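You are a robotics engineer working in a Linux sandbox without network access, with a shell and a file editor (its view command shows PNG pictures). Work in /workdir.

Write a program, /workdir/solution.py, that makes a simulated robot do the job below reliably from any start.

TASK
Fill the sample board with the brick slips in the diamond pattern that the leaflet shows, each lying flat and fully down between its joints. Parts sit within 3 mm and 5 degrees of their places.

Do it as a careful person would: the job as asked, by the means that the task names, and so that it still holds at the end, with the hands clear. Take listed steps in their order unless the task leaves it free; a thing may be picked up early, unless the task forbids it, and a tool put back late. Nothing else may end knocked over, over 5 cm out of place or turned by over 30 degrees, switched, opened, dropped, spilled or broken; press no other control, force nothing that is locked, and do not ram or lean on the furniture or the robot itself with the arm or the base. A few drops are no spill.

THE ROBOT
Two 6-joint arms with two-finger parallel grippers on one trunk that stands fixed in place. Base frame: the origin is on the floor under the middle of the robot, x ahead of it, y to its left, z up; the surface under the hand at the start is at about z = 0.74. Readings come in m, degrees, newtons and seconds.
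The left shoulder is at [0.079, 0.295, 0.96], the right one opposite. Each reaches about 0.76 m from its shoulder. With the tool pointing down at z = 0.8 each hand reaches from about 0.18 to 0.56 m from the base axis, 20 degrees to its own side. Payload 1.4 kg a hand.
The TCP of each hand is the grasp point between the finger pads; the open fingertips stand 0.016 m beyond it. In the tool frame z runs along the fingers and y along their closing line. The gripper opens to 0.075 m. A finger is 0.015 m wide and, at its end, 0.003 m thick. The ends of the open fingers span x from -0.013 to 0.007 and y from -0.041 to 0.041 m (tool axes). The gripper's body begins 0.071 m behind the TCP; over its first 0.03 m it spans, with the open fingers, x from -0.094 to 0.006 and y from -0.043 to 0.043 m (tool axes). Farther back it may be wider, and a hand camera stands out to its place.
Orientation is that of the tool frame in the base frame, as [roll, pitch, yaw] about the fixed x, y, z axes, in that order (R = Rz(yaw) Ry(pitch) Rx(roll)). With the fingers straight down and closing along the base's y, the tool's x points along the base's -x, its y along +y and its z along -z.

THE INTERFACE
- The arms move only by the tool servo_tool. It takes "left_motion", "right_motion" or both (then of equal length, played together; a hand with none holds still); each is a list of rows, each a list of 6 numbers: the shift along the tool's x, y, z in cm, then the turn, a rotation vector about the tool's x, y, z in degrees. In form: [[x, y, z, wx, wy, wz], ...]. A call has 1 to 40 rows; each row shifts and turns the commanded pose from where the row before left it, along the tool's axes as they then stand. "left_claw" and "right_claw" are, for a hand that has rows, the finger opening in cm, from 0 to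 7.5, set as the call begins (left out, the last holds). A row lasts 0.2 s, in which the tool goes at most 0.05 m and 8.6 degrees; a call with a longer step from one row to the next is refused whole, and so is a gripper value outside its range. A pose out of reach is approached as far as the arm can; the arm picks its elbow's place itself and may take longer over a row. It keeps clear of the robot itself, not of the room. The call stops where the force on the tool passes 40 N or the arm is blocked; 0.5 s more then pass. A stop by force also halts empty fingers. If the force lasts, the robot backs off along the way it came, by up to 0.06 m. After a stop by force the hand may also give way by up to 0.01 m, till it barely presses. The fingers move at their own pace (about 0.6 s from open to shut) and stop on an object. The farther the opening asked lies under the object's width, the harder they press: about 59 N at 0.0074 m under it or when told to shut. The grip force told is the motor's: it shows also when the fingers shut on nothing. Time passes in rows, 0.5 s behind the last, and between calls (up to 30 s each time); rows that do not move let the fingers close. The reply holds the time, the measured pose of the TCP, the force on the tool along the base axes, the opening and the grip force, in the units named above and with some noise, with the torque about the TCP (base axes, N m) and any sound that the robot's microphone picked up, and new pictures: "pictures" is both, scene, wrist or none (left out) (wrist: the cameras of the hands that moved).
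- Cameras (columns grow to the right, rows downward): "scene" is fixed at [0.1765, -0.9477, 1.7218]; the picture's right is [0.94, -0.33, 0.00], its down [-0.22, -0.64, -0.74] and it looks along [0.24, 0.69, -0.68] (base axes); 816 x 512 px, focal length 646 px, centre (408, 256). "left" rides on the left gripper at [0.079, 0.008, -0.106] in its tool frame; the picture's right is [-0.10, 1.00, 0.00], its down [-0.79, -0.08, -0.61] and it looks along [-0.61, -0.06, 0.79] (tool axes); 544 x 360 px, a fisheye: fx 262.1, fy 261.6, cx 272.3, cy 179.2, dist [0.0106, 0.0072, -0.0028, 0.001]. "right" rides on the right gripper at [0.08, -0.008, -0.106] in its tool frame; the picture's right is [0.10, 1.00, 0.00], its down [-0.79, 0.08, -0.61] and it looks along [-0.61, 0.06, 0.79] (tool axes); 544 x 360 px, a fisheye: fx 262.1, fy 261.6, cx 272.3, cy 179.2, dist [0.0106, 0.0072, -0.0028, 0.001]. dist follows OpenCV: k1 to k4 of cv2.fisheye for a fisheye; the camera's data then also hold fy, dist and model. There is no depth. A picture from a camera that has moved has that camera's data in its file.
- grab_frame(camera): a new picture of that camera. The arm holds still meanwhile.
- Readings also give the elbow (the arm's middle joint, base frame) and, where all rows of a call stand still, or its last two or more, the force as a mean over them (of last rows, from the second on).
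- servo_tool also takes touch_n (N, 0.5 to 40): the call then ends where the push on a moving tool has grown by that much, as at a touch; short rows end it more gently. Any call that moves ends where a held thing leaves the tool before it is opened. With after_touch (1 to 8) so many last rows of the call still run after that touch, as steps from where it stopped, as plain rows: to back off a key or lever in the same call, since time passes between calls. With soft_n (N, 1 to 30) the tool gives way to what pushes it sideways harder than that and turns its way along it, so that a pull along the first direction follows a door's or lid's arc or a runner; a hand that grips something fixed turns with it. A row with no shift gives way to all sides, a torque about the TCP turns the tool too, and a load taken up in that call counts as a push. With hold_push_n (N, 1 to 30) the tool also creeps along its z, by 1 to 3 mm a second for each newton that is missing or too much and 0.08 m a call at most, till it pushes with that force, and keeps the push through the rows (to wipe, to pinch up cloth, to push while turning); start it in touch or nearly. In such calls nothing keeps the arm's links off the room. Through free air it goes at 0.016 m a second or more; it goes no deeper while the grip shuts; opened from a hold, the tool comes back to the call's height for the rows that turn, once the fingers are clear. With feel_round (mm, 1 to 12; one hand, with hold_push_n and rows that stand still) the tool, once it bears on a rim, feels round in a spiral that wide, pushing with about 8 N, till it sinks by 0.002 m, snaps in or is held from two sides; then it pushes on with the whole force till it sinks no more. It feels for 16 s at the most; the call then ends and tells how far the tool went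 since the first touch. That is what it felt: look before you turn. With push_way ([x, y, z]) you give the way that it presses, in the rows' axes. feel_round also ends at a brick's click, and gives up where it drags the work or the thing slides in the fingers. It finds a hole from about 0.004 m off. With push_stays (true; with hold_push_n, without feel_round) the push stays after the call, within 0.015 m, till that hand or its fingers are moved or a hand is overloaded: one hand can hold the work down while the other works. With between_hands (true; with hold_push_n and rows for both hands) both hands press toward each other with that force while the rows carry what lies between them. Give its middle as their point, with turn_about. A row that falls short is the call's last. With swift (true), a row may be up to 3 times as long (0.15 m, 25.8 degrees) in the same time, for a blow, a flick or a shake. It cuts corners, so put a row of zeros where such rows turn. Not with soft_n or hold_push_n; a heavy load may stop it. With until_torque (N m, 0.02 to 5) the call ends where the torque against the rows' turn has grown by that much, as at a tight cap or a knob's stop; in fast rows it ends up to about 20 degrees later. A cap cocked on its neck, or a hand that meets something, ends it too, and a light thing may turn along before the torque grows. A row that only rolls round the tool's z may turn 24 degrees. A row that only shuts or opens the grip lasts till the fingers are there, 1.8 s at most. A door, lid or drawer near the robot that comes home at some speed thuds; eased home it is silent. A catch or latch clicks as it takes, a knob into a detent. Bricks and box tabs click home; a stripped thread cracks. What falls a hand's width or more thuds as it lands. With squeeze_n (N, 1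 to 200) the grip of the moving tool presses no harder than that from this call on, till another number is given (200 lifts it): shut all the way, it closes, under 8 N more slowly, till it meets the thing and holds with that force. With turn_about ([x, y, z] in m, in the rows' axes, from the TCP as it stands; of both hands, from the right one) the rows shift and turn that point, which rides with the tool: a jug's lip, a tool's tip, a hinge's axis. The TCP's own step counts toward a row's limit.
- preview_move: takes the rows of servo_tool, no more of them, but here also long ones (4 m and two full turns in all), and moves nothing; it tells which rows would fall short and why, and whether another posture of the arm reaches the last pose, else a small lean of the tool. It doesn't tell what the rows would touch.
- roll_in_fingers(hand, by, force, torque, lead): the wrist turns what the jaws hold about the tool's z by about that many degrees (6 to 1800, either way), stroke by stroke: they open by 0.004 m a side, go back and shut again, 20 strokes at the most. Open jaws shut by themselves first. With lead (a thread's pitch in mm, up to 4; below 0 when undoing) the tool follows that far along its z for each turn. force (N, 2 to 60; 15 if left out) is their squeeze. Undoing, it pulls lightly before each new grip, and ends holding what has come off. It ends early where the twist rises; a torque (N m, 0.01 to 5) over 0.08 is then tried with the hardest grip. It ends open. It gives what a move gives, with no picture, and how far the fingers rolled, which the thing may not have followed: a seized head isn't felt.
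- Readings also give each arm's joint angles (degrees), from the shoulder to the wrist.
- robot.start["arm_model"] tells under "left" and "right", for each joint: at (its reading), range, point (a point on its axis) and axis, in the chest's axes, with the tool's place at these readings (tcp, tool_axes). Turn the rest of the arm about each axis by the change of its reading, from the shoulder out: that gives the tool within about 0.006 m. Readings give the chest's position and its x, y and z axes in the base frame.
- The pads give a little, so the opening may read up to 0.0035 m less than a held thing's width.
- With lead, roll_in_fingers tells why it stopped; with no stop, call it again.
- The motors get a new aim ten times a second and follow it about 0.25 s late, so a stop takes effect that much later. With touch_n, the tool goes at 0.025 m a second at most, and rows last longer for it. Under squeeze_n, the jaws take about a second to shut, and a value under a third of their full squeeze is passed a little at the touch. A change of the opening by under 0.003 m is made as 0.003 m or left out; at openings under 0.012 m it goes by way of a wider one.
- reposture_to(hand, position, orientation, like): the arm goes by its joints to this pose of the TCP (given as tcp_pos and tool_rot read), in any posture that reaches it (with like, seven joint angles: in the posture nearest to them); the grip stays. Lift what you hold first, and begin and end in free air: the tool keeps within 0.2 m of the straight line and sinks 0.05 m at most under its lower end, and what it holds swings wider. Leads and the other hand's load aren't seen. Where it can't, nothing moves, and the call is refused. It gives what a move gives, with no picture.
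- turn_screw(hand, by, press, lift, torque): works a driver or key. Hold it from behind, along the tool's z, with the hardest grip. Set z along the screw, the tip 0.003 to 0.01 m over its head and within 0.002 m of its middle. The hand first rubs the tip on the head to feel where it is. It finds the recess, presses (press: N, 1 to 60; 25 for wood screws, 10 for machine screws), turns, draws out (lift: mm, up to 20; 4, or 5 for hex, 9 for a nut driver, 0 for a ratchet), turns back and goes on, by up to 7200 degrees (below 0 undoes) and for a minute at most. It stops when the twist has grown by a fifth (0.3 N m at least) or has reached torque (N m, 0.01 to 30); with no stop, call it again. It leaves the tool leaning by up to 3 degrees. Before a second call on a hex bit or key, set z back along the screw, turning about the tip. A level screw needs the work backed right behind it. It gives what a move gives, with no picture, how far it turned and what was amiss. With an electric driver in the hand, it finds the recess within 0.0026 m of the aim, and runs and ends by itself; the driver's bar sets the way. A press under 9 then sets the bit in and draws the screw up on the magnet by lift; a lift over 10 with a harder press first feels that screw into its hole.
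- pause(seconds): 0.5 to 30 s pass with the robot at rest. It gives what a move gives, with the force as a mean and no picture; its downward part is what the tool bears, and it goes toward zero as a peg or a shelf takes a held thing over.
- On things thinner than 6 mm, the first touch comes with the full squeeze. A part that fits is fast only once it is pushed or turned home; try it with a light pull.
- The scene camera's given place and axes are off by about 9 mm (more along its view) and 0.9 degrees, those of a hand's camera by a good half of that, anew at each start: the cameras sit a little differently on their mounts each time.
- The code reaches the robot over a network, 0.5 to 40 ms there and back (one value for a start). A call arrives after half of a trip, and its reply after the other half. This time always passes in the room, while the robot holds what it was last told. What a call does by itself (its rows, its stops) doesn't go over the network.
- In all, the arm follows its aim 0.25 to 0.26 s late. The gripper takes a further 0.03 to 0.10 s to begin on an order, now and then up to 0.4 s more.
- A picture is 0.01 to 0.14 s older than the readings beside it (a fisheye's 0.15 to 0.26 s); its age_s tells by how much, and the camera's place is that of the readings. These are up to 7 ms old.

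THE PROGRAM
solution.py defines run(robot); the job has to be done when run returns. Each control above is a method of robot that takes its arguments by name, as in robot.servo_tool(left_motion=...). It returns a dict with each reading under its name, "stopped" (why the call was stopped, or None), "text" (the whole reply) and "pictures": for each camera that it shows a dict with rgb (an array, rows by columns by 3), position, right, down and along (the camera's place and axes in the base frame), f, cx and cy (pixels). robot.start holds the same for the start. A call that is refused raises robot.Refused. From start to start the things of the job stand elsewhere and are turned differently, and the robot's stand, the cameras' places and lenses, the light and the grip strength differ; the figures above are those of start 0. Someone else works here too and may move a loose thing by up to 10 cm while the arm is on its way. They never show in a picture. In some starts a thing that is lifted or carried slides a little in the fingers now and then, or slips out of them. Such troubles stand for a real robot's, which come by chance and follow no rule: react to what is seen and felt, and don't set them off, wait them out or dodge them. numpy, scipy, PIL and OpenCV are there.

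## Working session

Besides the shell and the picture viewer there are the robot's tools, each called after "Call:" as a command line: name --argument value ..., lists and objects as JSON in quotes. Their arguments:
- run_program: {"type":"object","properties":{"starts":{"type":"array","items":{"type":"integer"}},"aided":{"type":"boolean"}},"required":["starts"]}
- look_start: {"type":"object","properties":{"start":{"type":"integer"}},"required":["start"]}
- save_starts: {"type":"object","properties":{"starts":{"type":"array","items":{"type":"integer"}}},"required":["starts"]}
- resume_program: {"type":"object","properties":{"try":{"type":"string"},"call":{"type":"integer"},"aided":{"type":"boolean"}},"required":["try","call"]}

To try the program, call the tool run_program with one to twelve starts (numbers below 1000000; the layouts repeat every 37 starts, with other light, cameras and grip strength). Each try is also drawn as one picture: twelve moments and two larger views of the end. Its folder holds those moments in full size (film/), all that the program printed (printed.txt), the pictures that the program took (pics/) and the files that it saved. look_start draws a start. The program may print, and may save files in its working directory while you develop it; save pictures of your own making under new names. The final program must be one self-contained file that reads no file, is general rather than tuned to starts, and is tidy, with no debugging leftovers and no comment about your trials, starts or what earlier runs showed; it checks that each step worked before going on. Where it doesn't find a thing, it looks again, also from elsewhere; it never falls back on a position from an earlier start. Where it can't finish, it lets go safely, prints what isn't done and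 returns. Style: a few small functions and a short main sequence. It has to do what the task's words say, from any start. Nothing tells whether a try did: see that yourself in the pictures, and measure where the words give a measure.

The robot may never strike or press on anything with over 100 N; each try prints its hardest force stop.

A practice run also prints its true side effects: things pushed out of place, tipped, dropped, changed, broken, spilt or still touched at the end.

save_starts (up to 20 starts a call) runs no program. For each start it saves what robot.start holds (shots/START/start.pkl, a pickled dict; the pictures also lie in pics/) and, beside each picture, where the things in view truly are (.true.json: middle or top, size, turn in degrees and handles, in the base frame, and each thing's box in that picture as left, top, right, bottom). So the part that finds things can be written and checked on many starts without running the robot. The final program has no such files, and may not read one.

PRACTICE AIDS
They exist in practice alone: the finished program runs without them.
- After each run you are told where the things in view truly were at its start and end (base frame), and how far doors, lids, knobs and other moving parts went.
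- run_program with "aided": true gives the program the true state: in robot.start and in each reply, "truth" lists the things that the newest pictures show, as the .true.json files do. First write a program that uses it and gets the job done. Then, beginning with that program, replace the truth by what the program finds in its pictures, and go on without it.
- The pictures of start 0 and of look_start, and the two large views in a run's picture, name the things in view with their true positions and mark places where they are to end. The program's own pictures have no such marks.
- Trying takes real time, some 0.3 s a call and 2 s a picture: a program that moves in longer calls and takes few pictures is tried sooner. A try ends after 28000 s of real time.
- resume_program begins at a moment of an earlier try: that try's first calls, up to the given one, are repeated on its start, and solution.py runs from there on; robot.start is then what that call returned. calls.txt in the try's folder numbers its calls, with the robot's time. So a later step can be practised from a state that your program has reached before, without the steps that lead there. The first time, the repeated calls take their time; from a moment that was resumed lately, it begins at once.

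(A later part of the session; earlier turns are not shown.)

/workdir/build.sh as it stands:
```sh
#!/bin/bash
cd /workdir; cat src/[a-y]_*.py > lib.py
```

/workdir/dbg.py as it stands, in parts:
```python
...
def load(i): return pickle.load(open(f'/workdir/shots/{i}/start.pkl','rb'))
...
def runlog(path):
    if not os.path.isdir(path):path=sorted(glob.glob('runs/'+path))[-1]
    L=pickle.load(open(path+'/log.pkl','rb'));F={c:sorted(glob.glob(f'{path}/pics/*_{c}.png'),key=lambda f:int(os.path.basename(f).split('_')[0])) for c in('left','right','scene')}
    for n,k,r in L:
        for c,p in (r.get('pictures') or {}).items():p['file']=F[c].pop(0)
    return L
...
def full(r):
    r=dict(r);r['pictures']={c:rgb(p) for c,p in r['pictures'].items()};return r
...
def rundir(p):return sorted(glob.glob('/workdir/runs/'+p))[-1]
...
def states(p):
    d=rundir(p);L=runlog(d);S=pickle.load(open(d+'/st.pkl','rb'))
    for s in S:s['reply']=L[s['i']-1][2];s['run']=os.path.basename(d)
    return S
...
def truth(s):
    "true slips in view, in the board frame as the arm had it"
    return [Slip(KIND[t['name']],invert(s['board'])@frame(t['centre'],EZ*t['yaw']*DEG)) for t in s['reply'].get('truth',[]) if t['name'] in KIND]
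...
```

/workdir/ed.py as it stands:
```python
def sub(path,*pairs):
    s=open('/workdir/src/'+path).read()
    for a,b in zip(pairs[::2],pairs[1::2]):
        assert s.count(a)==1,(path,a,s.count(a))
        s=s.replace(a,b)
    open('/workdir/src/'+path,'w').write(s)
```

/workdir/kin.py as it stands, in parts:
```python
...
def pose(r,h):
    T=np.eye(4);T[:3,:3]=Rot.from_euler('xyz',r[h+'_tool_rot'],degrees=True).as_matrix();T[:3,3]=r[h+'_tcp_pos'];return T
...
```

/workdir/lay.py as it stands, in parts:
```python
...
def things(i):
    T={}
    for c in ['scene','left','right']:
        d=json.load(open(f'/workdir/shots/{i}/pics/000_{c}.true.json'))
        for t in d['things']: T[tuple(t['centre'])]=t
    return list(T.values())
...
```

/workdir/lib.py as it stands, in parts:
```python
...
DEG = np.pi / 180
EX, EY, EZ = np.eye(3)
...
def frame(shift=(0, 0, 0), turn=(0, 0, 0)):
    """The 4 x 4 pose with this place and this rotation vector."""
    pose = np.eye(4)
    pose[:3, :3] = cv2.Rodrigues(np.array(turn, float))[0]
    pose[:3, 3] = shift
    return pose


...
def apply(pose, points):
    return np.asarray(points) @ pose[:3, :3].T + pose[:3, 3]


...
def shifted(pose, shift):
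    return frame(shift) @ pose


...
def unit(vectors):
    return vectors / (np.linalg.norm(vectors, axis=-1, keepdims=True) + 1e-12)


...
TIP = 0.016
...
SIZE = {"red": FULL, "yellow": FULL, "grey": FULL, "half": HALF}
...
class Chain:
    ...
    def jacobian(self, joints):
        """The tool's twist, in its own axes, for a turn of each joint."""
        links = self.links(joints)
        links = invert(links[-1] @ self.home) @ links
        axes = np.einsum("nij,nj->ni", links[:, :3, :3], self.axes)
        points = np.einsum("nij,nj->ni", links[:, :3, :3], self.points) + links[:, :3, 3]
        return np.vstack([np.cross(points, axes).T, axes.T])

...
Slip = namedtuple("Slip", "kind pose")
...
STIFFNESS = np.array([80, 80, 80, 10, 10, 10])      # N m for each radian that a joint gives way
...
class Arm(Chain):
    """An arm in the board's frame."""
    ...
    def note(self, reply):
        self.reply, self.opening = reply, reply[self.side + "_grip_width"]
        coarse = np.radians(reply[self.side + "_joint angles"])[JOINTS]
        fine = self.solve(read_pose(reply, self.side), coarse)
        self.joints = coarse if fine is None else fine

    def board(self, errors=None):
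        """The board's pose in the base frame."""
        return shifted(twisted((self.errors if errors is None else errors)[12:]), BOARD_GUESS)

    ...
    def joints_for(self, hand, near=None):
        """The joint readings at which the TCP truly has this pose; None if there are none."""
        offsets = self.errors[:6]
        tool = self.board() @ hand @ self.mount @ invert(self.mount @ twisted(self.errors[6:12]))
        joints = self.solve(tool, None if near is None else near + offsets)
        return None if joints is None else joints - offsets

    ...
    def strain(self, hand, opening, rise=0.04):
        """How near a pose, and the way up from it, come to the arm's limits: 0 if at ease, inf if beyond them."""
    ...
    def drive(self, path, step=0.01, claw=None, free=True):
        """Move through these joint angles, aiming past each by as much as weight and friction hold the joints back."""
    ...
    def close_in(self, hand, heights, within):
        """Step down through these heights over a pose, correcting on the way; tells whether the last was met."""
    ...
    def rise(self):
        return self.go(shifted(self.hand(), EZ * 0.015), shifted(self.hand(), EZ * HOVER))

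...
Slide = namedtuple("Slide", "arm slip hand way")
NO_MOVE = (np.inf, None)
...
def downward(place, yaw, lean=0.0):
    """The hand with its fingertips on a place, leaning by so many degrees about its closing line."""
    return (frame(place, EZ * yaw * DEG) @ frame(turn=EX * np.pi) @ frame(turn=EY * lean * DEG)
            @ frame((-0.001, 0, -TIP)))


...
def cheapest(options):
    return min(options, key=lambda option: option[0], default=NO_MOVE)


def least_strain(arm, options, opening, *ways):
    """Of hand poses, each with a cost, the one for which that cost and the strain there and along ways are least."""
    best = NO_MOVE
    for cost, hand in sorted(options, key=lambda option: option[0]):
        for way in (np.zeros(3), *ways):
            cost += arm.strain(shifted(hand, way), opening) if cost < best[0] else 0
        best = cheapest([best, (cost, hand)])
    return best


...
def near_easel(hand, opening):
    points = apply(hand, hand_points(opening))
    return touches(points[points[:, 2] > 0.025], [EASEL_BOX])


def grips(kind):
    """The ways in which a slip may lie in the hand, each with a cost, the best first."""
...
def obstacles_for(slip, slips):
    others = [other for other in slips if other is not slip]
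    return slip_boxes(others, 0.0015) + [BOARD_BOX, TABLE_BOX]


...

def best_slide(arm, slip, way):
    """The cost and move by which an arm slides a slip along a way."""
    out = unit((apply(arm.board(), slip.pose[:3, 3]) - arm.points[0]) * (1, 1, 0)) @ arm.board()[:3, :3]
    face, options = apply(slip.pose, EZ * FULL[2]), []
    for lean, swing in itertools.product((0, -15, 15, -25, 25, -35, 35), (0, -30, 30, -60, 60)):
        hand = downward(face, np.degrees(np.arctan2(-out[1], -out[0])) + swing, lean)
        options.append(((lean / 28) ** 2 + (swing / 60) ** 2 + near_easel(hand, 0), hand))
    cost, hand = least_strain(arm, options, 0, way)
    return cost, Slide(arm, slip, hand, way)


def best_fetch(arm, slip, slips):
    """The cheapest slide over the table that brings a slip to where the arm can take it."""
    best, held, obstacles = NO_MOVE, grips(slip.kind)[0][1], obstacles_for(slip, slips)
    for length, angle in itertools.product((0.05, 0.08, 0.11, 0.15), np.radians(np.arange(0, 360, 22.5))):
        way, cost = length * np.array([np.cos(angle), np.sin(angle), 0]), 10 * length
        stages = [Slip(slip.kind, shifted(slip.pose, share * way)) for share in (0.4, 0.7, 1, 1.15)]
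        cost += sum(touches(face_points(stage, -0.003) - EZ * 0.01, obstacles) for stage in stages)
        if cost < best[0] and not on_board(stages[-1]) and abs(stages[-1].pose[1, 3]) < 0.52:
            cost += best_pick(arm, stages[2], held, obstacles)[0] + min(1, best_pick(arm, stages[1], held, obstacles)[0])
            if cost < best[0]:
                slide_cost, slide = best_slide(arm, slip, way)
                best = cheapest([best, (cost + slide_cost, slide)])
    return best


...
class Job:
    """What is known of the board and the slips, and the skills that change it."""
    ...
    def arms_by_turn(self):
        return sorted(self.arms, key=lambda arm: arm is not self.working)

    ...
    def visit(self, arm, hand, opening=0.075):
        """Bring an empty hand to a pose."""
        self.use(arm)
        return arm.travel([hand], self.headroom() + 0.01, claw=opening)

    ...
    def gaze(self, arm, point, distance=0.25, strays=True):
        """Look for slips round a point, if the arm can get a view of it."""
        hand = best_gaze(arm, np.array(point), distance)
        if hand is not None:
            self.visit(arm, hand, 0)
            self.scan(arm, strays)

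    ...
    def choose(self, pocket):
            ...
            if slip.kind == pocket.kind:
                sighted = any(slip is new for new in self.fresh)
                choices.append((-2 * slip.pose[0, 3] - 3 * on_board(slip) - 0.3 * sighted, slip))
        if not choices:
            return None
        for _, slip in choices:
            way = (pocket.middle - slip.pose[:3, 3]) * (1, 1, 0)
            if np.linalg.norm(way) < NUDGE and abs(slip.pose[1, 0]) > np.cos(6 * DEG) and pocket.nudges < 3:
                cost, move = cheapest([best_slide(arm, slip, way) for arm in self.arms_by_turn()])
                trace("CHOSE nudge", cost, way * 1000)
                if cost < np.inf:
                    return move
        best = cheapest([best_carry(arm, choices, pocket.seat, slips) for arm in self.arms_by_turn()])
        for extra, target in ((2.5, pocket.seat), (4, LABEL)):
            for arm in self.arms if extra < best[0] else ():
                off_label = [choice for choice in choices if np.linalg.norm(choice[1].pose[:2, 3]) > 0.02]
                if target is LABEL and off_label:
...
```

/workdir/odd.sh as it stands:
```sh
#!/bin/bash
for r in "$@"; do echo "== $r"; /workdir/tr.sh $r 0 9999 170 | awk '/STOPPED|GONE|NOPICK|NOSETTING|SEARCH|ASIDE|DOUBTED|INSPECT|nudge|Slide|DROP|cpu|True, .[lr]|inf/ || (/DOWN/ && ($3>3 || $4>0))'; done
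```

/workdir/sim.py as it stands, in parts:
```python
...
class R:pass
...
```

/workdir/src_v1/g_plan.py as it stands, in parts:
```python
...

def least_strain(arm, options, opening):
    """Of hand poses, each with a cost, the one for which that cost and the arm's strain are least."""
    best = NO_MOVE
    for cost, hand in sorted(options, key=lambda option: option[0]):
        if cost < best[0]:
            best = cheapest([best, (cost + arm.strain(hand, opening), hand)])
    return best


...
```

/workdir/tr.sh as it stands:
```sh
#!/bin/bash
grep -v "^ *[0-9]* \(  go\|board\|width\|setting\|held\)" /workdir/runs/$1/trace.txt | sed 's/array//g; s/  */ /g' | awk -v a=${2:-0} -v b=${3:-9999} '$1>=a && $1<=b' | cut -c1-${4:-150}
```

```bash
cd /workdir && python - <<'E'
from ed import sub
s=open('src/g_plan.py').read()
a=s.index('def best_slide');b=s.index('def best_fetch')
s=s[:a]+'''def fingertip_holds(arm, slip):
    """The best few poses in which an arm can set the shut fingertips on a slip's face, each with a cost."""
    out = (apply(arm.board(), slip.pose[:3, 3]) - arm.points[0]) @ arm.board()[:3, :3]
    yaw, options = np.degrees(np.arctan2(-out[1], -out[0])), []
    for spot in ((0, 0), (0, 0.6), (0, -0.6), (0.6, 0), (-0.6, 0)):
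        for lean, swing in itertools.product((0, -15, 15, -25, 25, -35, 35), (0, -30, 30, -60, 60)):
            hand = downward(apply(slip.pose, SIZE[slip.kind] * (*spot, 1)), yaw + swing, lean)
            cost = (lean / 28) ** 2 + (swing / 60) ** 2 + any(spot) + near_easel(hand, 0) + arm.strain(hand, 0, 0.02)
            options += [(cost, hand)] * int(cost < np.inf)
        if sum(cost < 1 for cost, _ in options) >= 3:
            break
    return sorted(options, key=lambda option: option[0])[:6]


def best_slide(arm, slip, way, holds):
    """The cost and move by which an arm slides a slip along a way."""
    cost, hand = least_strain(arm, [(cost, shifted(hand, way)) for cost, hand in holds], 0)
    return NO_MOVE if cost == np.inf else (cost, Slide(arm, slip, shifted(hand, -way), way))


'''+s[b:]
open('src/g_plan.py','w').write(s)
sub('g_plan.py',
'''def least_strain(arm, options, opening, *ways):
    """Of hand poses, each with a cost, the one for which that cost and the strain there and along ways are least."""
''','''def least_strain(arm, options, opening):
    """Of hand poses, each with a cost, the one for which that cost and the arm's strain are least."""
''',
'''        for way in (np.zeros(3), *ways):
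            cost += arm.strain(shifted(hand, way), opening) if cost < best[0] else 0
        best = cheapest([best, (cost, hand)])
''','''        if cost < best[0]:
            best = cheapest([best, (cost + arm.strain(hand, opening), hand)])
''',
'''    best, held, obstacles = NO_MOVE, grips(slip.kind)[0][1], obstacles_for(slip, slips)
''','''    best, held, obstacles = NO_MOVE, grips(slip.kind)[0][1], obstacles_for(slip, slips)
    holds = fingertip_holds(arm, slip)
''',
'''        way, cost = length * np.array([np.cos(angle), np.sin(angle), 0]), 10 * length
''','''        way, cost = length * np.array([np.cos(angle), np.sin(angle), 0]), 10 * length + cheapest(holds)[0]
''',
'''                slide_cost, slide = best_slide(arm, slip, way)
                best = cheapest([best, (cost + slide_cost, slide)])
''','''                slide_cost, slide = best_slide(arm, slip, way, holds)
                best = cheapest([best, (cost + slide_cost - cheapest(holds)[0], slide)])
''')
sub('h_job.py','best_slide(arm, slip, way) for arm in self.arms_by_turn()])','best_slide(arm, slip, way, fingertip_holds(arm, slip)) for arm in self.arms_by_turn()])')
E
./mk.sh; cat > reach.py <<'E'
from sim import *
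r=R();r.start=load(0);job=Job(r);arm=job.arms[0];arm.errors=np.zeros(18);arm.errors[12]=2
arm.errors[12]=0
import lib
lib.near_easel=lambda *a:False
def f(x,y):
    s=Slip('red',frame((x-.4,y,-.012),EZ*90*DEG));h=fingertip_holds(arm,s)
    return '%4.1f'%h[0][0] if h else '   -'
ys=np.arange(0.1,.6,.05)
print('     ',''.join('%4d'%(y*100) for y in ys))
for x in (.74,.72,.70,.68,.66,.2,.19,.18,.17,.16,.15):print('%.2f '%x,''.join(f(x,y) for y in ys))
print(arm.points[0])
A=np.array([t['centre'][:2] for i in range(20) for t in lay.things(i)]);A[:,1]=np.abs(A[:,1])
np.set_printoptions(precision=3);d=np.linalg.norm(A-arm.points[0,:2],axis=1)
print(A[np.argsort(-d)[:8]].tolist(),A[np.argsort(A[:,0])[:8]].tolist(),A[:,1].max(),A[:,1].min())
E
time python reach.py
```

```text
        10  15  20  25  30  35  40  45  50  55
0.74     -   -   -   -   -   -   -   -   -   -
0.72     -   -   -   -   -   -   -   -   -   -
0.70     -   - 3.0 2.7 2.5 2.7 3.0   -   -   -
0.68   3.3 2.4 1.8 1.6 1.6 1.6 1.8 2.4 3.3   -
0.66   2.0 1.6 1.6 1.6 1.6 1.6 1.6 1.6 2.0 3.2
0.20   0.5 0.5 0.3 0.3 0.3 0.3 0.3 0.5 0.5 0.5
0.19   0.5 0.5 0.5 0.3 0.3 0.3 0.5 0.5 0.5 1.0
0.18   1.1 1.0 0.5 0.5 0.3 0.5 0.5 1.0 1.1 1.3
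0.17   2.0 1.8 1.5 1.5 1.3 1.5 1.5 1.8 2.0 2.3
0.16   2.9 2.7 2.2 2.2 1.9 2.2 2.2 2.7 2.9 2.9
0.15     -   -   -   -   -   -   -   -   -   -
[0. 0. 1.]
[[0.688, 0.213], [0.677, 0.418], [0.679, 0.264], [0.676, 0.335], [0.675, 0.253], [0.662, 0.391], [0.637, 0.477], [0.639, 0.468]] [[0.182, 0.474], [0.183, 0.366], [0.184, 0.353], [0.186, 0.323], [0.19, 0.462], [0.198, 0.231], [0.198, 0.301], [0.198, 0.211]] 0.547 0.1
real	0m50.470s
user	0m50.331s
sys	0m0.100s
```

Call:
run_program --starts '[44,47]' --aided true

```text
start 44: the program ran to its end; ended at 968 s after 484 calls; force stops 0; side effects: none; picture: runs/014_start44/film.png
truly, at the start (base frame, m): red brick slip middle [0.504, -0.213, 0.75], turned -105.0 degrees; yellow brick slip middle [0.297, 0.458, 0.75], turned -81.0 degrees; red brick slip middle [0.184, -0.353, 0.75], turned -107.0 degrees; red half slip middle [0.472, -0.36, 0.75], turned -72.0 degrees; grey brick slip middle [0.283, 0.325, 0.75], turned -97.0 degrees; grey brick slip middle [0.297, -0.2, 0.75], turned -85.0 degrees; red half slip middle [0.543, 0.354, 0.75], turned -94.0 degrees; grey brick slip middle [0.28, -0.359, 0.75], turned -92.0 degrees; grey brick slip middle [0.377, -0.197, 0.75], turned -88.0 degrees; red half slip middle [0.363, -0.313, 0.75], turned -92.0 degrees; grey brick slip middle [0.442, 0.303, 0.75], turned -86.0 degrees; grey brick slip middle [0.198, -0.211, 0.75], turned -84.0 degrees; red half slip middle [0.431, 0.406, 0.75], turned -105.0 degrees; red brick slip middle [0.36, 0.331, 0.75], turned -92.0 degrees; yellow brick slip middle [0.198, 0.301, 0.75], turned -80.0 degrees; red brick slip middle [0.182, 0.474, 0.75], turned -68.0 degrees
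truly, at the end (base frame, m): red brick slip middle [0.444, -0.06, 0.762], turned 90.0 degrees; yellow brick slip middle [0.445, 0.051, 0.762], turned -90.0 degrees; red brick slip middle [0.205, -0.059, 0.762], turned -90.0 degrees; red half slip middle [0.385, -0.088, 0.762], turned 90.0 degrees; grey brick slip middle [0.385, 0.104, 0.762], turned -90.0 degrees; grey brick slip middle [0.325, 0.16, 0.762], turned -90.0 degrees; red half slip middle [0.384, 0.187, 0.762], turned 90.0 degrees; grey brick slip middle [0.265, -0.004, 0.762], turned 90.0 degrees; grey brick slip middle [0.324, -0.059, 0.762], turned 90.0 degrees; red half slip middle [0.264, 0.188, 0.762], turned -90.0 degrees; grey brick slip middle [0.385, -0.004, 0.762], turned -90.0 degrees; grey brick slip middle [0.264, 0.106, 0.762], turned 90.0 degrees; red half slip middle [0.264, -0.088, 0.762], turned 90.0 degrees; red brick slip middle [0.445, 0.16, 0.762], turned -90.0 degrees; yellow brick slip middle [0.205, 0.051, 0.762], turned -90.0 degrees; red brick slip middle [0.204, 0.16, 0.762], turned -90.0 degrees

start 47: the program ran to its end; ended at 2206 s after 814 calls; force stops 8, the hardest at 40 N; side effects: none; picture: runs/014_start47/film.png
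truly, at the start (base frame, m): red brick slip middle [0.687, -0.214, 0.75], turned -73.0 degrees; yellow brick slip middle [0.448, 0.475, 0.75], turned -97.0 degrees; red brick slip middle [0.333, -0.364, 0.75], turned -98.0 degrees; red half slip middle [0.638, -0.341, 0.75], turned -106.0 degrees; grey brick slip middle [0.435, 0.323, 0.75], turned -108.0 degrees; grey brick slip middle [0.449, -0.224, 0.75], turned -89.0 degrees; red half slip middle [0.596, 0.466, 0.75], turned -89.0 degrees; grey brick slip middle [0.435, -0.354, 0.75], turned -105.0 degrees; grey brick slip middle [0.554, -0.218, 0.75], turned -79.0 degrees; red half slip middle [0.532, -0.371, 0.75], turned 134.0 degrees; grey brick slip middle [0.608, 0.301, 0.75], turned -96.0 degrees; grey brick slip middle [0.362, -0.219, 0.75], turned -88.0 degrees; red half slip middle [0.525, 0.457, 0.75], turned -92.0 degrees; red brick slip middle [0.526, 0.305, 0.75], turned -79.0 degrees; yellow brick slip middle [0.322, 0.306, 0.75], turned -103.0 degrees; red brick slip middle [0.33, 0.48, 0.75], turned -68.0 degrees
truly, at the end (base frame, m): red brick slip middle [0.656, -0.224, 0.765], turned -73.0 degrees; yellow brick slip middle [0.596, 0.05, 0.762], turned 90.0 degrees; red brick slip middle [0.595, -0.06, 0.762], turned -90.0 degrees; red half slip middle [0.416, 0.188, 0.762], turned -90.0 degrees; grey brick slip middle [0.536, 0.104, 0.762], turned 90.0 degrees; grey brick slip middle [0.475, -0.06, 0.762], turned 90.0 degrees; red half slip middle [0.416, -0.088, 0.762], turned -90.0 degrees; grey brick slip middle [0.415, -0.004, 0.762], turned 90.0 degrees; grey brick slip middle [0.535, -0.006, 0.762], turned 90.0 degrees; red half slip middle [0.535, -0.087, 0.762], turned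 90.0 degrees; grey brick slip middle [0.476, 0.16, 0.762], turned -90.0 degrees; grey brick slip middle [0.415, 0.104, 0.762], turned -90.0 degrees; red half slip middle [0.535, 0.187, 0.762], turned -90.0 degrees; red brick slip middle [0.596, 0.16, 0.762], turned 90.0 degrees; yellow brick slip middle [0.354, 0.049, 0.762], turned -90.0 degrees; red brick slip middle [0.355, -0.06, 0.762], turned -90.0 degrees
Not done: no red slip lies at y = 0.110 m in course 5.
```

```bash
cd /workdir; sed -i 's/DROP|/DROP|DRAG|/' odd.sh; ./odd.sh 014_start44 014_start47
```

```text
== 014_start44
 50 DOWN 3.492 0
 60 NOPICK
276 CHOSE grey 3 3.587 ('Slide', False, 'right', ([-128.5, -259.7, -13.7, 0.1, -0.6, 95.9]))
276 ASIDE
278 CHOSE grey 3 3.587 ('Slide', False, 'right', ([-127.4, -262.5, -10.5, 0. , -0. , 96.3]))
282 DRAG [-6.5 -1. -0.2 0.6 -1.6 -0.3] [93.9 2.5 -1.4] [ 88. 0. 0.] [-5.3, -0.5, 7.7]
357 CHOSE yellow 4 6.934 ('Slide', False, 'left', ([-127.4, 253. , -12. , 0.1, 0.6, 99.9]))
357 ASIDE
360 CHOSE yellow 4 6.934 ('Slide', False, 'left', ([-128.8, 254.4, -10.5, 0. , 0. , 99.3]))
364 DRAG [-50.7 -0.2 3. -0.1 -11.6 -0.3] [136.1 3.2 -16. ] [ 88. 0. 0.] [-0.8, 0.5, 0.0]
389 STOPPED None ["left hand out of reach, approached as far as the arm can: row 2 (row 2: the arm would meet the robot's body; short by 0.006 m and 0.0 degrees)"]
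390 CHOSE red 4 6.087 ('Slide', False, 'right', ([-139.1, -403.7, -13.2, 0.1, 0. , 73.3]))
390 ASIDE
394 CHOSE red 4 6.402 ('Slide', False, 'right', ([-143.9, -402.9, -11.3, 0. , -0. , 73.4]))
398 DRAG [-5.6 -5. 0.1 0.7 -1.8 -0.2] [94. -4.2 -1.6] [ 88. 0. 0.] [-5.7, -1.2, 6.8]
425 CHOSE nudge 0.537 [ 3.7 0.7 -0. ]
429 DRAG [-21.1 -3.4 3.8 1.1 -5. -0.1] [30.1 8.7 -9.1] [11.6 2.1 -0. ] [-3.7, -1.6, 3.4]
432 CHOSE red 4 8.415 ('Slide', False, 'left', ([-147.2, 425.4, -11.9, 0.2, 0.4, 112. ]))
432 ASIDE
435 CHOSE red 4 8.147 ('Slide', False, 'left', ([-143.2, 425.5, -11. , -0. , -0. , 111.6]))
439 DRAG [-30.8 -0.8 8.2 0.5 -7. -0.6] [140.3 10.1 -20.4] [ 118. 0. 0.] [-4.1, -1.1, 3.0]
442 CHOSE red 4 7.280 ('Slide', False, 'left', ([-117.8, 428.8, -11.7, 0.3, 0.3, 111.4]))
446 DRAG [-11.4 2.8 -1.4 -0.2 -2.5 -0.2] [67.5 6.7 -1.6] [ 58. 0. 0.] [-5.6, -0.7, 6.6]
473 INSPECT
485 cpu 165.041
== 014_start47
168 DOWN 8.969 0
171 DOWN 30.423 1
173 DOWN 30.456 2
379 CHOSE red 4 7.824 ('Slide', False, 'right', ([ 210.8, -265.4, -14.8, -0.3, 0.4, 107.4]))
379 ASIDE
382 CHOSE red 4 7.815 ('Slide', False, 'right', ([ 211.7, -262. , -12.9, -0.3, -0.2, 107.8]))
388 DRAG [33.2 3.8 0.3 -0.6 5.9 0.4] [-173.3 -60.5 -19.3] [-146. -60.5 0. ] [4.1, 2.0, 1.8]
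391 CHOSE red 4 7.783 ('Slide', False, 'right', ([ 209.7, -264.3, -14.5, 0.1, 0.2, 107.8]))
395 STOPPED stopped in row 22 (right hand): the force on the tool passed its limit at 40 N (the readings are from after the stop); the commanded pose is now the measured 
395 DRAG [-99.8 39.7 87.2 -0.5 4.8 0.4] [-20.8 -3.3 -14.2] [-146. -60.5 0. ] [-0.3, -0.1, 0.7]
399 CHOSE red 4 7.919 ('Slide', False, 'right', ([ 212.9, -263.8, -11.9, -0.2, -0. , 107.8]))
404 DRAG [35. 1.7 0.3 -0.3 5.9 0.3] [-174.4 -62.7 -20.3] [-146. -60.5 0. ] [3.9, 0.9, 2.4]
407 CHOSE red 4 7.815 ('Slide', False, 'right', ([ 210.6, -263.6, -13.7, 0. , 0.1, 108.1]))
413 DRAG [29.6 1.3 2.3 -0.2 5.9 0.4] [-168.9 -62.3 -18.9] [-146. -60.5 0. ] [3.4, 1.7, 2.7]
416 CHOSE red 4 7.771 ('Slide', False, 'right', ([ 209.7, -263.4, -14.2, -0. , 0.1, 107.9]))
421 DRAG [28.6 1.7 2.9 -0.1 5.4 0.6] [-167.7 -61.8 -18.8] [-146. -60.5 0. ] [3.4, 1.1, 3.4]
424 CHOSE red 4 7.779 ('Slide', False, 'right', ([ 209.6, -264.2, -14.4, 0.1, 0.2, 107.7]))
429 DRAG [26.9 0.9 3.8 -0.3 5.3 0.6] [-165.7 -62.3 -18.5] [-146. -60.5 0. ] [5.1, 0.6, 3.5]
432 CHOSE red 4 7.783 ('Slide', False, 'right', ([ 210.3, -264.3, -14.1, -0. , 0.1, 108. ]))
436 STOPPED stopped in row 21 (right hand): the force on the tool passed its limit at 40 N (the readings are from after the stop); the commanded pose is now the measured 
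436 DRAG [-96.5 37.7 87.3 0.7 5.6 0.4] [-23.2 -5.6 -16.2] [-146. -60.5 0. ] [-0.8, -0.3, -0.2]
440 CHOSE red 4 7.916 ('Slide', False, 'right', ([ 213.4, -263.9, -11.2, -0.4, -0.1, 107.7]))
445 DRAG [33.7 1.6 2.3 -0.3 6.1 0.7] [-172.2 -62.4 -21.2] [-146. -60.5 0. ] [4.6, 1.3, 3.1]
448 CHOSE red 4 7.773 ('Slide', False, 'right', ([ 209.6, -263.9, -14.1, 0.1, 0.2, 107.8]))
453 DRAG [29.2 1.7 2. -0.1 5.8 0.5] [-168.8 -61.9 -18.4] [-146. -60.5 0. ] [4.6, 2.1, 3.0]
456 CHOSE red 4 7.744 ('Slide', False, 'right', ([ 209. , -264.2, -14.8, 0.1, 0.3, 108.1]))
461 DRAG [28.3 3. 2.2 -0.5 4.7 0.8] [-168.1 -60.5 -18.1] [-146. -60.5 0. ] [4.3, 1.7, 2.8]
464 CHOSE red 4 7.782 ('Slide', False, 'right', ([ 209.6, -264.4, -14.3, 0.1, 0.2, 107.8]))
468 STOPPED stopped in row 21 (right hand): the force on the tool passed its limit at 40 N (the readings are from after the stop); the commanded pose is now the measured 
468 DRAG [-96.6 38.1 87.2 0.3 5.6 0.1] [-23.1 -5.2 -16. ] [-146. -60.5 0. ] [1.0, -0.6, 0.5]
472 CHOSE red 4 7.907 ('Slide', False, 'right', ([ 213. , -264. , -11.8, -0.3, -0.1, 107.7]))
477 DRAG [33.1 1.7 1.8 -0.1 6.2 0.2] [-172. -62.3 -20.5] [-146. -60.5 0. ] [4.7, 1.6, 2.7]
480 CHOSE red 4 7.775 ('Slide', False, 'right', ([ 209.5, -264.5, -14.3, 0.1, 0.2, 107.7]))
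488 DRAG [30.7 1.9 1. -0.2 5.3 0.1] [-170.5 -61.9 -18.4] [-146. -60.5 0. ] [4.7, 1.1, 2.5]
491 CHOSE red 4 7.793 ('Slide', False, 'right', ([ 209.9, -264.1, -14.3, 0.1, 0.2, 107.8]))
496 DRAG [29.3 1.1 2. -0.3 5.1 0.5] [-168.8 -62.5 -18.5] [-146. -60.5 0. ] [5.5, 1.0, 3.0]
499 CHOSE red 4 7.768 ('Slide', False, 'right', ([ 209.8, -263.8, -14.3, 0. , 0.1, 107.9]))
504 DRAG [27.9 1.8 3. -0.2 5.3 0.9] [-167.1 -61.5 -18.5] [-146. -60.5 0. ] [6.3, 2.1, 2.1]
507 CHOSE red 4 7.756 ('Slide', False, 'right', ([ 209.4, -264.2, -14.1, 0. , 0.1, 107.9]))
512 DRAG [30.9 1.9 0.8 -0.2 4.9 0.6] [-170.9 -62. -18.4] [-146. -60.5 0. ] [5.1, 1.0, 2.6]
515 CHOSE red 4 7.772 ('Slide', False, 'right', ([ 209.6, -264.4, -14.2, 0.1, 0.2, 107.8]))
520 DRAG [29.9 1.9 1.8 -0.7 5.1 0.6] [-169.5 -61.8 -18.6] [-146. -60.5 0. ] [4.4, 1.8, 2.3]
523 CHOSE red 4 7.757 ('Slide', False, 'right', ([ 209.4, -264.3, -14.3, 0. , 0.1, 107.8]))
528 DRAG [29. 2.6 2.1 -0.3 5. 0.4] [-168.6 -61. -18.3] [-146. -60.5 0. ] [4.9, 1.7, 2.5]
531 CHOSE red 4 7.767 ('Slide', False, 'right', ([ 209.4, -264.2, -14.2, 0.1, 0.2, 107.8]))
535 STOPPED stopped in row 22 (right hand): the force on the tool passed its limit at 40 N (the readings are from after the stop); the commanded pose is now the measured 
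535 DRAG [-95.4 39.1 86.3 0.2 5.6 0.1] [-24.9 -4.4 -16. ] [-146. -60.5 0. ] [0.0, 1.2, 0.0]
539 INSPECT
550 DOUBTED red 0 -0.110
553 CHOSE red 4 7.934 ('Slide', False, 'right', ([ 213.1, -264.1, -11.8, -0.3, -0. , 107.7]))
553 ASIDE
555 CHOSE red 4 7.858 ('Slide', False, 'right', ([ 212.1, -266.1, -12.4, -0.3, -0.1, 107.2]))
560 DRAG [31. 2.6 1.7 -0.1 5.6 0.4] [-170.5 -61.1 -19.2] [-146. -60.5 0. ] [3.2, 2.4, 2.3]
563 CHOSE red 4 7.789 ('Slide', False, 'right', ([ 209.9, -267.2, -13.4, 0. , 0.1, 107.5]))
568 DRAG [28.7 2.9 2.7 -0.4 5.3 0.8] [-168.1 -60.5 -18.6] [-146. -60.5 0. ] [4.0, 1.6, 2.3]
571 CHOSE red 4 7.785 ('Slide', False, 'right', ([ 209.9, -267. , -13.4, 0.1, 0.1, 107.5]))
576 DRAG [31.4 3.5 0.5 -0.2 5.3 0.8] [-171.6 -60.4 -18.4] [-146. -60.5 0. ] [4.9, 1.2, 3.4]
579 CHOSE red 4 7.762 ('Slide', False, 'right', ([ 209.5, -267.2, -13.6, 0. , 0.1, 107.4]))
584 DRAG [ 31.2 2.9 0.4 0.2 5.3 0.2] [-171.4 -60.9 -18.2] [-146. -60.5 0. ] [4.4, 1.1, 2.1]
587 CHOSE red 4 7.769 ('Slide', False, 'right', ([ 209.5, -267.1, -13.7, 0. , 0.1, 107.4]))
593 DRAG [30.2 2.3 0.9 -0.1 5.3 0.7] [-170.3 -61.4 -18.1] [-146. -60.5 0. ] [4.5, 2.0, 2.0]
596 CHOSE red 4 7.804 ('Slide', False, 'right', ([ 210.1, -266.7, -13.8, 0. , 0.1, 107.5]))
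602 STOPPED stopped in row 22 (right hand): the force on the tool passed its limit at 40 N (the readings are from after the stop); the commanded pose is now the measured 
602 DRAG [-117.6 40.3 83.3 -0.1 1.9 -0.1] [-8.4 -1.5 -0.8] [-146. -60.5 0. ] [-1.3, 0.2, -0.2]
606 CHOSE red 4 8.004 ('Slide', False, 'right', ([ 214.4, -266.2, -11.1, -0.3, -0.1, 107.4]))
610 STOPPED stopped in row 21 (right hand): the force on the tool passed its limit at 40 N (the readings are from after the stop); the commanded pose is now the measured 
610 DRAG [-91.5 39.3 86.2 0.3 6.4 0.6] [-27.9 -5.1 -18.1] [-146. -60.5 0. ] [0.5, 0.0, 0.5]
614 CHOSE red 4 8.006 ('Slide', False, 'right', ([ 214.6, -266.8, -10.2, -0.5, -0. , 107.5]))
619 DRAG [35.8 -0.1 0.6 -0. 6.4 0.4] [-174.7 -64.3 -21. ] [-146. -60.5 0. ] [4.5, 1.9, 1.4]
622 CHOSE red 4 7.868 ('Slide', False, 'right', ([ 211.2, -266.9, -13.5, 0. , 0.2, 107.5]))
628 DRAG [28.7 1.1 2.3 -0. 5.6 0.6] [-168.1 -62.2 -18.4] [-146. -60.5 0. ] [4.4, 1.9, 2.5]
631 CHOSE red 4 7.849 ('Slide', False, 'right', ([ 211.1, -266.3, -13.6, -0. , 0.1, 107.5]))
636 DRAG [31.7 2.6 0. -0.5 5.2 0.5] [-172. -61.3 -18.2] [-146. -60.5 0. ] [4.3, 2.5, 1.3]
639 CHOSE red 4 7.862 ('Slide', False, 'right', ([ 211.2, -267.3, -13.7, 0. , 0.2, 107.6]))
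644 DRAG [28.5 1.5 2.3 -0.4 5.5 0.8] [-168. -61.8 -18.3] [-146. -60.5 0. ] [4.5, 0.8, 2.2]
647 CHOSE red 4 7.860 ('Slide', False, 'right', ([ 211.2, -267.2, -13.4, 0. , 0.1, 107.5]))
652 DRAG [29.6 1.3 1.9 -0.1 5.3 0.6] [-169.1 -62.2 -18.5] [-146. -60.5 0. ] [4.9, 1.2, 2.6]
655 CHOSE red 4 7.881 ('Slide', False, 'right', ([ 211.9, -268. , -13.9, 0. , 0.2, 107.8]))
660 DRAG [30.8 1.6 0.7 -0.6 5.3 0.5] [-170.8 -62.1 -18.2] [-146. -60.5 0. ] [5.1, 1.0, 3.1]
663 CHOSE red 4 7.861 ('Slide', False, 'right', ([ 211.2, -266.9, -13.7, 0. , 0.1, 107.4]))
667 STOPPED stopped in row 21 (right hand): the force on the tool passed its limit at 40 N (the readings are from after the stop); the commanded pose is now the measured 
667 DRAG [-95.7 38.7 86.2 0.3 5.8 0.3] [-24.4 -5.3 -15.7] [-146. -60.5 0. ] [-0.5, 0.0, 0.3]
671 CHOSE red 4 8.000 ('Slide', False, 'right', ([ 214.3, -266.3, -10.9, -0.3, -0. , 107.4]))
678 DRAG [32. 1.6 2.7 -0.1 6. 0.5] [-170.6 -62.1 -20.5] [-146. -60.5 0. ] [4.3, 1.9, 3.0]
681 CHOSE red 4 7.862 ('Slide', False, 'right', ([ 211.4, -266.4, -13.2, 0. , 0.1, 107.7]))
686 DRAG [32.3 2.6 0.3 -0.4 5.2 0.6] [-172.4 -61.3 -18.7] [-146. -60.5 0. ] [5.3, 0.7, 3.3]
689 CHOSE red 4 7.843 ('Slide', False, 'right', ([ 210.8, -267. , -13.8, 0.1, 0.2, 107.5]))
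694 STOPPED stopped in row 21 (right hand): the force on the tool passed its limit at 40 N (the readings are from after the stop); the commanded pose is now the measured 
694 DRAG [-98.2 39.8 87.8 -0. 5.4 0.3] [-21.5 -3.8 -15.6] [-146. -60.5 0. ] [-1.2, 0.2, -0.4]
698 CHOSE red 4 7.993 ('Slide', False, 'right', ([ 214.4, -266.4, -11. , -0.4, -0.1, 107.4]))
703 DRAG [32.5 1.7 2.5 -0.1 6.1 0.3] [-171.2 -62.1 -20.7] [-146. -60.5 0. ] [6.5, 1.3, 0.6]
712 SEARCH
749 INSPECT
762 SEARCH
799 INSPECT
812 DOUBTED half 3 -0.137
815 cpu 442.116
```

```bash
cd /workdir && cat > t2.py <<'E'
from dbg import *
np.set_printoptions(precision=1,suppress=True,linewidth=200)
for p,idx in(('014_start47',(382,391)),('014_start44',(278,360,394,435,442))):
    S=states(p);L=runlog(rundir(p))
    for i in idx:
        s=[s for s in S if s['i']==i][0];R=type('R',(),{})();R.start=full(L[0][2]);a=Arm(R,s['side']);a.mount=s['mount'];a.errors=s['errors']
        T=truth(s)
        for k in range(i,i+8):
            n,kk,r=L[k]
            if n=='servo_tool' and len(kk[s['side']+'_motion'])>25 and k>i+1:break
            if n=='servo_tool':a.note(r)
        h=a.hand();nxt=[x for x in S if x['i']>i][0];sl=min((Slip(*x) for x in nxt['loose']+[x for x in s['loose']]),key=lambda x:np.linalg.norm(x.pose[:2,3]-h[:2,3])) if s['loose'] or nxt['loose'] else None
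        print(p,i,'tip',apply(h,(0.001,0,TIP))*1e3,'z',h[:3,2],'x',h[:3,0],'q',a.joints/DEG)
E
python t2.py; awk '$1>=382 && $1<=399' runs/014_start47/trace.txt | cut -c1-120; sed -n '380,392p' runs/014_start47/calls.txt | cut -c1-100; head -3 runs/014_start47/calls.txt | cut -c1-200
```

```text
014_start47 382 tip [ 197.7 -266.9    9.4] z [ 0.6  0.1 -0.8] x [-0.8 -0.1 -0.6] q [ 7.9 65.9 51.  27.7 90.1  2.6]
014_start47 391 tip [ 196.1 -268.8    9.8] z [ 0.6  0.1 -0.8] x [-0.8 -0.1 -0.6] q [ 7.8 65.2 52.2 27.2 90.3  2.8]
014_start44 278 tip [-127.5 -262.1   10.9] z [-0.2 -0.1 -1. ] x [-0.8 -0.5  0.3] q [ 33.2  21.6 133.2  41.3  91.    0.4]
014_start44 360 tip [-129.7  253.8   11. ] z [-0.3 -0.  -1. ] x [-1.  -0.1  0.3] q [ -4.4  17.1 140.2  37.9  87.5   5.2]
014_start44 394 tip [-145.1 -402.1   11.5] z [-0.3 -0.  -1. ] x [-1.  -0.1  0.3] q [ -9.5  15.  142.9  37.5  96.  -16.5]
014_start44 435 tip [-143.   425.6   10.9] z [-0.4 -0.2 -0.9] x [-0.8 -0.4  0.4] q [-46.   37.1 112.5  54.2  96.3 -12.4]
014_start44 442 tip [-62.2 434.4  36.5] z [-0.  0. -1.] x [-0.4  0.9  0. ] q [-33.8  10.7 133.5  35.3  89.2 -96.8]
382 board 0.000 0 [ 0. -0.  0.  0.  0.  0.]
382 scan 1 [('red', 212, -262, -13, 0, 0, 108)]
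382 CHOSE red 4 7.815 ('Slide', False, 'right', array([ 211.7, -262. ,  -12.9,   -0.3,   -0.2,  107.8]))
384   go [ 2.   1.   3.6  0.1 -0.3  0.1] [0.8, -0.2, 0.2]
385   go [-1.7 -0.8 -2.1 -0.2  0.4  0.1] [-2.7, 0.2, 0.0]
386   go [ 0.2 -0.4  0.4 -0.  -0.1  0.1] [-0.7, -0.3, -0.7]
388 DRAG [33.2  3.8  0.3 -0.6  5.9  0.4] [-173.3  -60.5  -19.3] [-146.   -60.5    0. ] [4.1, 2.0, 1.8]
389   go [-0.4  1.6  0.3  0.2 -0.5  0.2] [-0.8, 0.3, -0.2]
391 board 0.000 7 [-0. -0.  0.  0.  0.  0.]
391 scan 1 [('red', 210, -264, -14, 0, 0, 108)]
391 CHOSE red 4 7.783 ('Slide', False, 'right', array([ 209.7, -264.3,  -14.5,    0.1,    0.2,  107.8]))
393   go [ 0.9  0.2 -1.2 -0.2  0.  -0.1] [-3.3, -0.4, 0.5]
394   go [ 0.7  0.2  2.2 -0.1 -0.1 -0.1] [-0.4, 0.8, 0.3]
395 STOPPED stopped in row 22 (right hand): the force on the tool passed its limit at 40 N (the readings are from after 
395 DRAG [-99.8  39.7  87.2  -0.5   4.8   0.4] [-20.8  -3.3 -14.2] [-146.   -60.5    0. ] [-0.3, -0.1, 0.7]
396   go [-3.5 -2.6 -5.4 -0.1  0.9 -0.2] [-0.1, 0.2, -1.8]
399 board 1.000 33 [-1.5 -1.5 -1.5 -0.1 -0.   0.4]
399 scan 1 [('red', 213, -264, -12, 0, 0, 108)]
399 CHOSE red 4 7.919 ('Slide', False, 'right', array([ 212.9, -263.8,  -11.9,   -0.2,   -0. ,  107.8]))
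380 695.7 s servo_tool
381 695.7 s grab_frame
382 710.0 s servo_tool
383 711.3 s servo_tool
384 712.6 s servo_tool
385 714.1 s servo_tool
386 722.7 s servo_tool
387 725.8 s servo_tool
388 728.9 s servo_tool
389 732.5 s servo_tool
390 732.5 s grab_frame
391 745.9 s servo_tool
392 747.2 s servo_tool
1 1.5 s reposture_to
2 2.5 s reposture_to
3 8.0 s servo_tool
```

```bash
cd /workdir && cat > mkr.py <<'E'
"mkr.py run idx exp.py : solution.py that restores the job's state as of log index idx and calls exp(job,robot)"
import sys,base64,zlib,subprocess
subprocess.run('./build.sh')
from dbg import *
p,i,e=sys.argv[1],int(sys.argv[2]),sys.argv[3]
S=states(p);L=pickle.load(open(rundir(p)+'/log.pkl','rb'));st=dict(L[0][2]);st.pop('truth',None)
arms={side:{k:[s for s in S if s['side']==side and s['i']<=i][-1][k] for k in('errors','mount','balance')} for side in('left','right')}
nxt=[s for s in S if s['i']>i][0];last=[s for s in S if s['i']<=i][-1]
blob=base64.b64encode(zlib.compress(pickle.dumps((st,arms,nxt['filled'],nxt['loose'],last['side'])))).decode()
open('solution.py','w').write(open('lib.py').read()+'''
def run(robot):
    import pickle,base64,zlib
    st,arms,filled,loose,side=pickle.loads(zlib.decompress(base64.b64decode("%s")))
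    for p in st['pictures'].values():p['rgb']=np.zeros((360,544,3),np.uint8)
    now=robot.start;robot.start=st;job=Job(robot)
    for a in job.arms:
        vars(a).update(arms[a.side]);a.lasting=a.errors.copy();a.doubt=a.doubt*.02;a.note(now);a.aim=a.joints;a.in_step=False
        if a.side==side:job.working=a
    for p,f in zip(job.pockets,filled):p.filled=f
    job.loose=[Slip(*s) for s in loose]
    exp(job,robot)
'''%blob+open(e).read()+open('exp/rec.py').read())
E
cat > exp/drag1.py <<'E'

def true_slip(robot,arm,near):
    T=[t for t in robot.grab_frame(camera='scene')['truth']]+[t for t in robot.grab_frame(camera=arm.side)['truth']]
    t=min(T,key=lambda t:np.linalg.norm(np.array(t['centre'])-near));return np.array(t['centre']),t['yaw'],t['tilt']
def exp(job,robot):
    arm=job.arms[1];c=np.array([.687,-.214,.75])
    for off,N,pull,lean in((0,7,4.5,35),(0,10,6,35),(-.008,7,4.5,35),(.012,7,4.5,35),(0,5,3.5,25)):
        job.gaze(arm,job.loose[0].pose[:3,3],.22,False);slip=job.loose[0]
        out=unit((apply(arm.board(),slip.pose[:3,3])-arm.points[0])*(1,1,0))@arm.board()[:3,:3]
        hand=downward(apply(slip.pose,EZ*.01)+out*(off+.004),np.degrees(np.arctan2(-out[1],-out[0])),lean)
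        if apply(hand,EZ)[0]<hand[0,3]:hand=downward(apply(slip.pose,EZ*.01)+out*(off+.004),np.degrees(np.arctan2(-out[1],-out[0])),-lean)
        j=arm.joints_for(hand);print('TRY',off,N,pull,lean,None if j is None else j/DEG)
        if j is None or j[2]<18*DEG:continue
        job.visit(arm,shifted(hand,EZ*.025),0);arm.close_in(hand,[.012],.002);c,yaw,tilt=true_slip(robot,arm,c);c0=c
        for d,f in((0,0),(0,.5),(0,1),(.008,1),(.016,1)):
            h=shifted(hand,-out*d);F=-out*pull*f-N*EZ;j=arm.joints_for(h,arm.joints);p=F@h[:3,:3]
            arm.drive([j+np.r_[p,np.cross(EZ*TIP,p)]@arm.jacobian(j)/STIFFNESS],step=.004,free=False)
            c,yaw,tilt=true_slip(robot,arm,c)
            print('  d',d,f,'tip',(apply(arm.hand(),EZ*TIP)-apply(hand,EZ*TIP))*1e3,'slip',(c-c0)*1e3,yaw,tilt,arm.reply['right_ft_force'],arm.reply['stopped'])
        arm.rise()
E
python mkr.py 014_start47 382 exp/drag1.py
```

```text
(no output)
```

Call:
resume_program --try "014_start47" --call 380 --aided true

```text
start 47: the program crashed; ended at 696 s after 0 calls; force stops 0; side effects: none; picture: runs/015_start47/film.png
truly, at the start (base frame, m): red brick slip middle [0.687, -0.214, 0.75], turned -73.0 degrees; yellow brick slip middle [0.448, 0.475, 0.75], turned -97.0 degrees; red brick slip middle [0.333, -0.364, 0.75], turned -98.0 degrees; red half slip middle [0.638, -0.341, 0.75], turned -106.0 degrees; grey brick slip middle [0.435, 0.323, 0.75], turned -108.0 degrees; grey brick slip middle [0.449, -0.224, 0.75], turned -89.0 degrees; red half slip middle [0.596, 0.466, 0.75], turned -89.0 degrees; grey brick slip middle [0.435, -0.354, 0.75], turned -105.0 degrees; grey brick slip middle [0.554, -0.218, 0.75], turned -79.0 degrees; red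 half slip middle [0.532, -0.371, 0.75], turned 134.0 degrees; grey brick slip middle [0.608, 0.301, 0.75], turned -96.0 degrees; grey brick slip middle [0.362, -0.219, 0.75], turned -88.0 degrees; red half slip middle [0.525, 0.457, 0.75], turned -92.0 degrees; red brick slip middle [0.526, 0.305, 0.75], turned -79.0 degrees; yellow brick slip middle [0.322, 0.306, 0.75], turned -103.0 degrees; red brick slip middle [0.33, 0.48, 0.75], turned -68.0 degrees
truly, at the end (base frame, m): red brick slip middle [0.687, -0.214, 0.75], turned -73.0 degrees; yellow brick slip middle [0.596, 0.05, 0.762], turned 90.0 degrees; red brick slip middle [0.595, -0.06, 0.762], turned -90.0 degrees; red half slip middle [0.416, 0.188, 0.762], turned -90.0 degrees; grey brick slip middle [0.536, 0.104, 0.762], turned 90.0 degrees; grey brick slip middle [0.475, -0.06, 0.762], turned 90.0 degrees; red half slip middle [0.416, -0.088, 0.762], turned -90.0 degrees; grey brick slip middle [0.415, -0.004, 0.762], turned 90.0 degrees; grey brick slip middle [0.535, -0.006, 0.762], turned 90.0 degrees; red half slip middle [0.535, -0.087, 0.762], turned 90.0 degrees; grey brick slip middle [0.476, 0.16, 0.762], turned -90.0 degrees; grey brick slip middle [0.415, 0.104, 0.762], turned -90.0 degrees; red half slip middle [0.535, 0.187, 0.762], turned -90.0 degrees; red brick slip middle [0.596, 0.16, 0.762], turned 90.0 degrees; yellow brick slip middle [0.354, 0.049, 0.762], turned -90.0 degrees; red brick slip middle [0.355, -0.06, 0.762], turned -90.0 degrees
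Traceback (most recent call last):
  File "solution.py", line 1374, in run
    try:_run2(robot)
        ~~~~~^^^^^^^
  File "solution.py", line 1360, in run
    try:_run(_Rec(robot))
        ~~~~^^^^^^^^^^^^^
  File "solution.py", line 1318, in run
    exp(job,robot)
    ~~~^^^^^^^^^^^
  File "solution.py", line 1326, in exp
    job.gaze(arm,job.loose[0].pose[:3,3],.22,False);slip=job.loose[0]
                 ~~~~~~~~~^^^
IndexError: list index out of range
```

```bash
cd /workdir && sed -i 's/job.gaze(arm,job.loose\[0\].pose\[:3,3\],.22,False)/job.gaze(arm,apply(invert(arm.board()),c),.22,False)/' exp/drag1.py && python mkr.py 014_start47 382 exp/drag1.py
```

```text
(no output)
```

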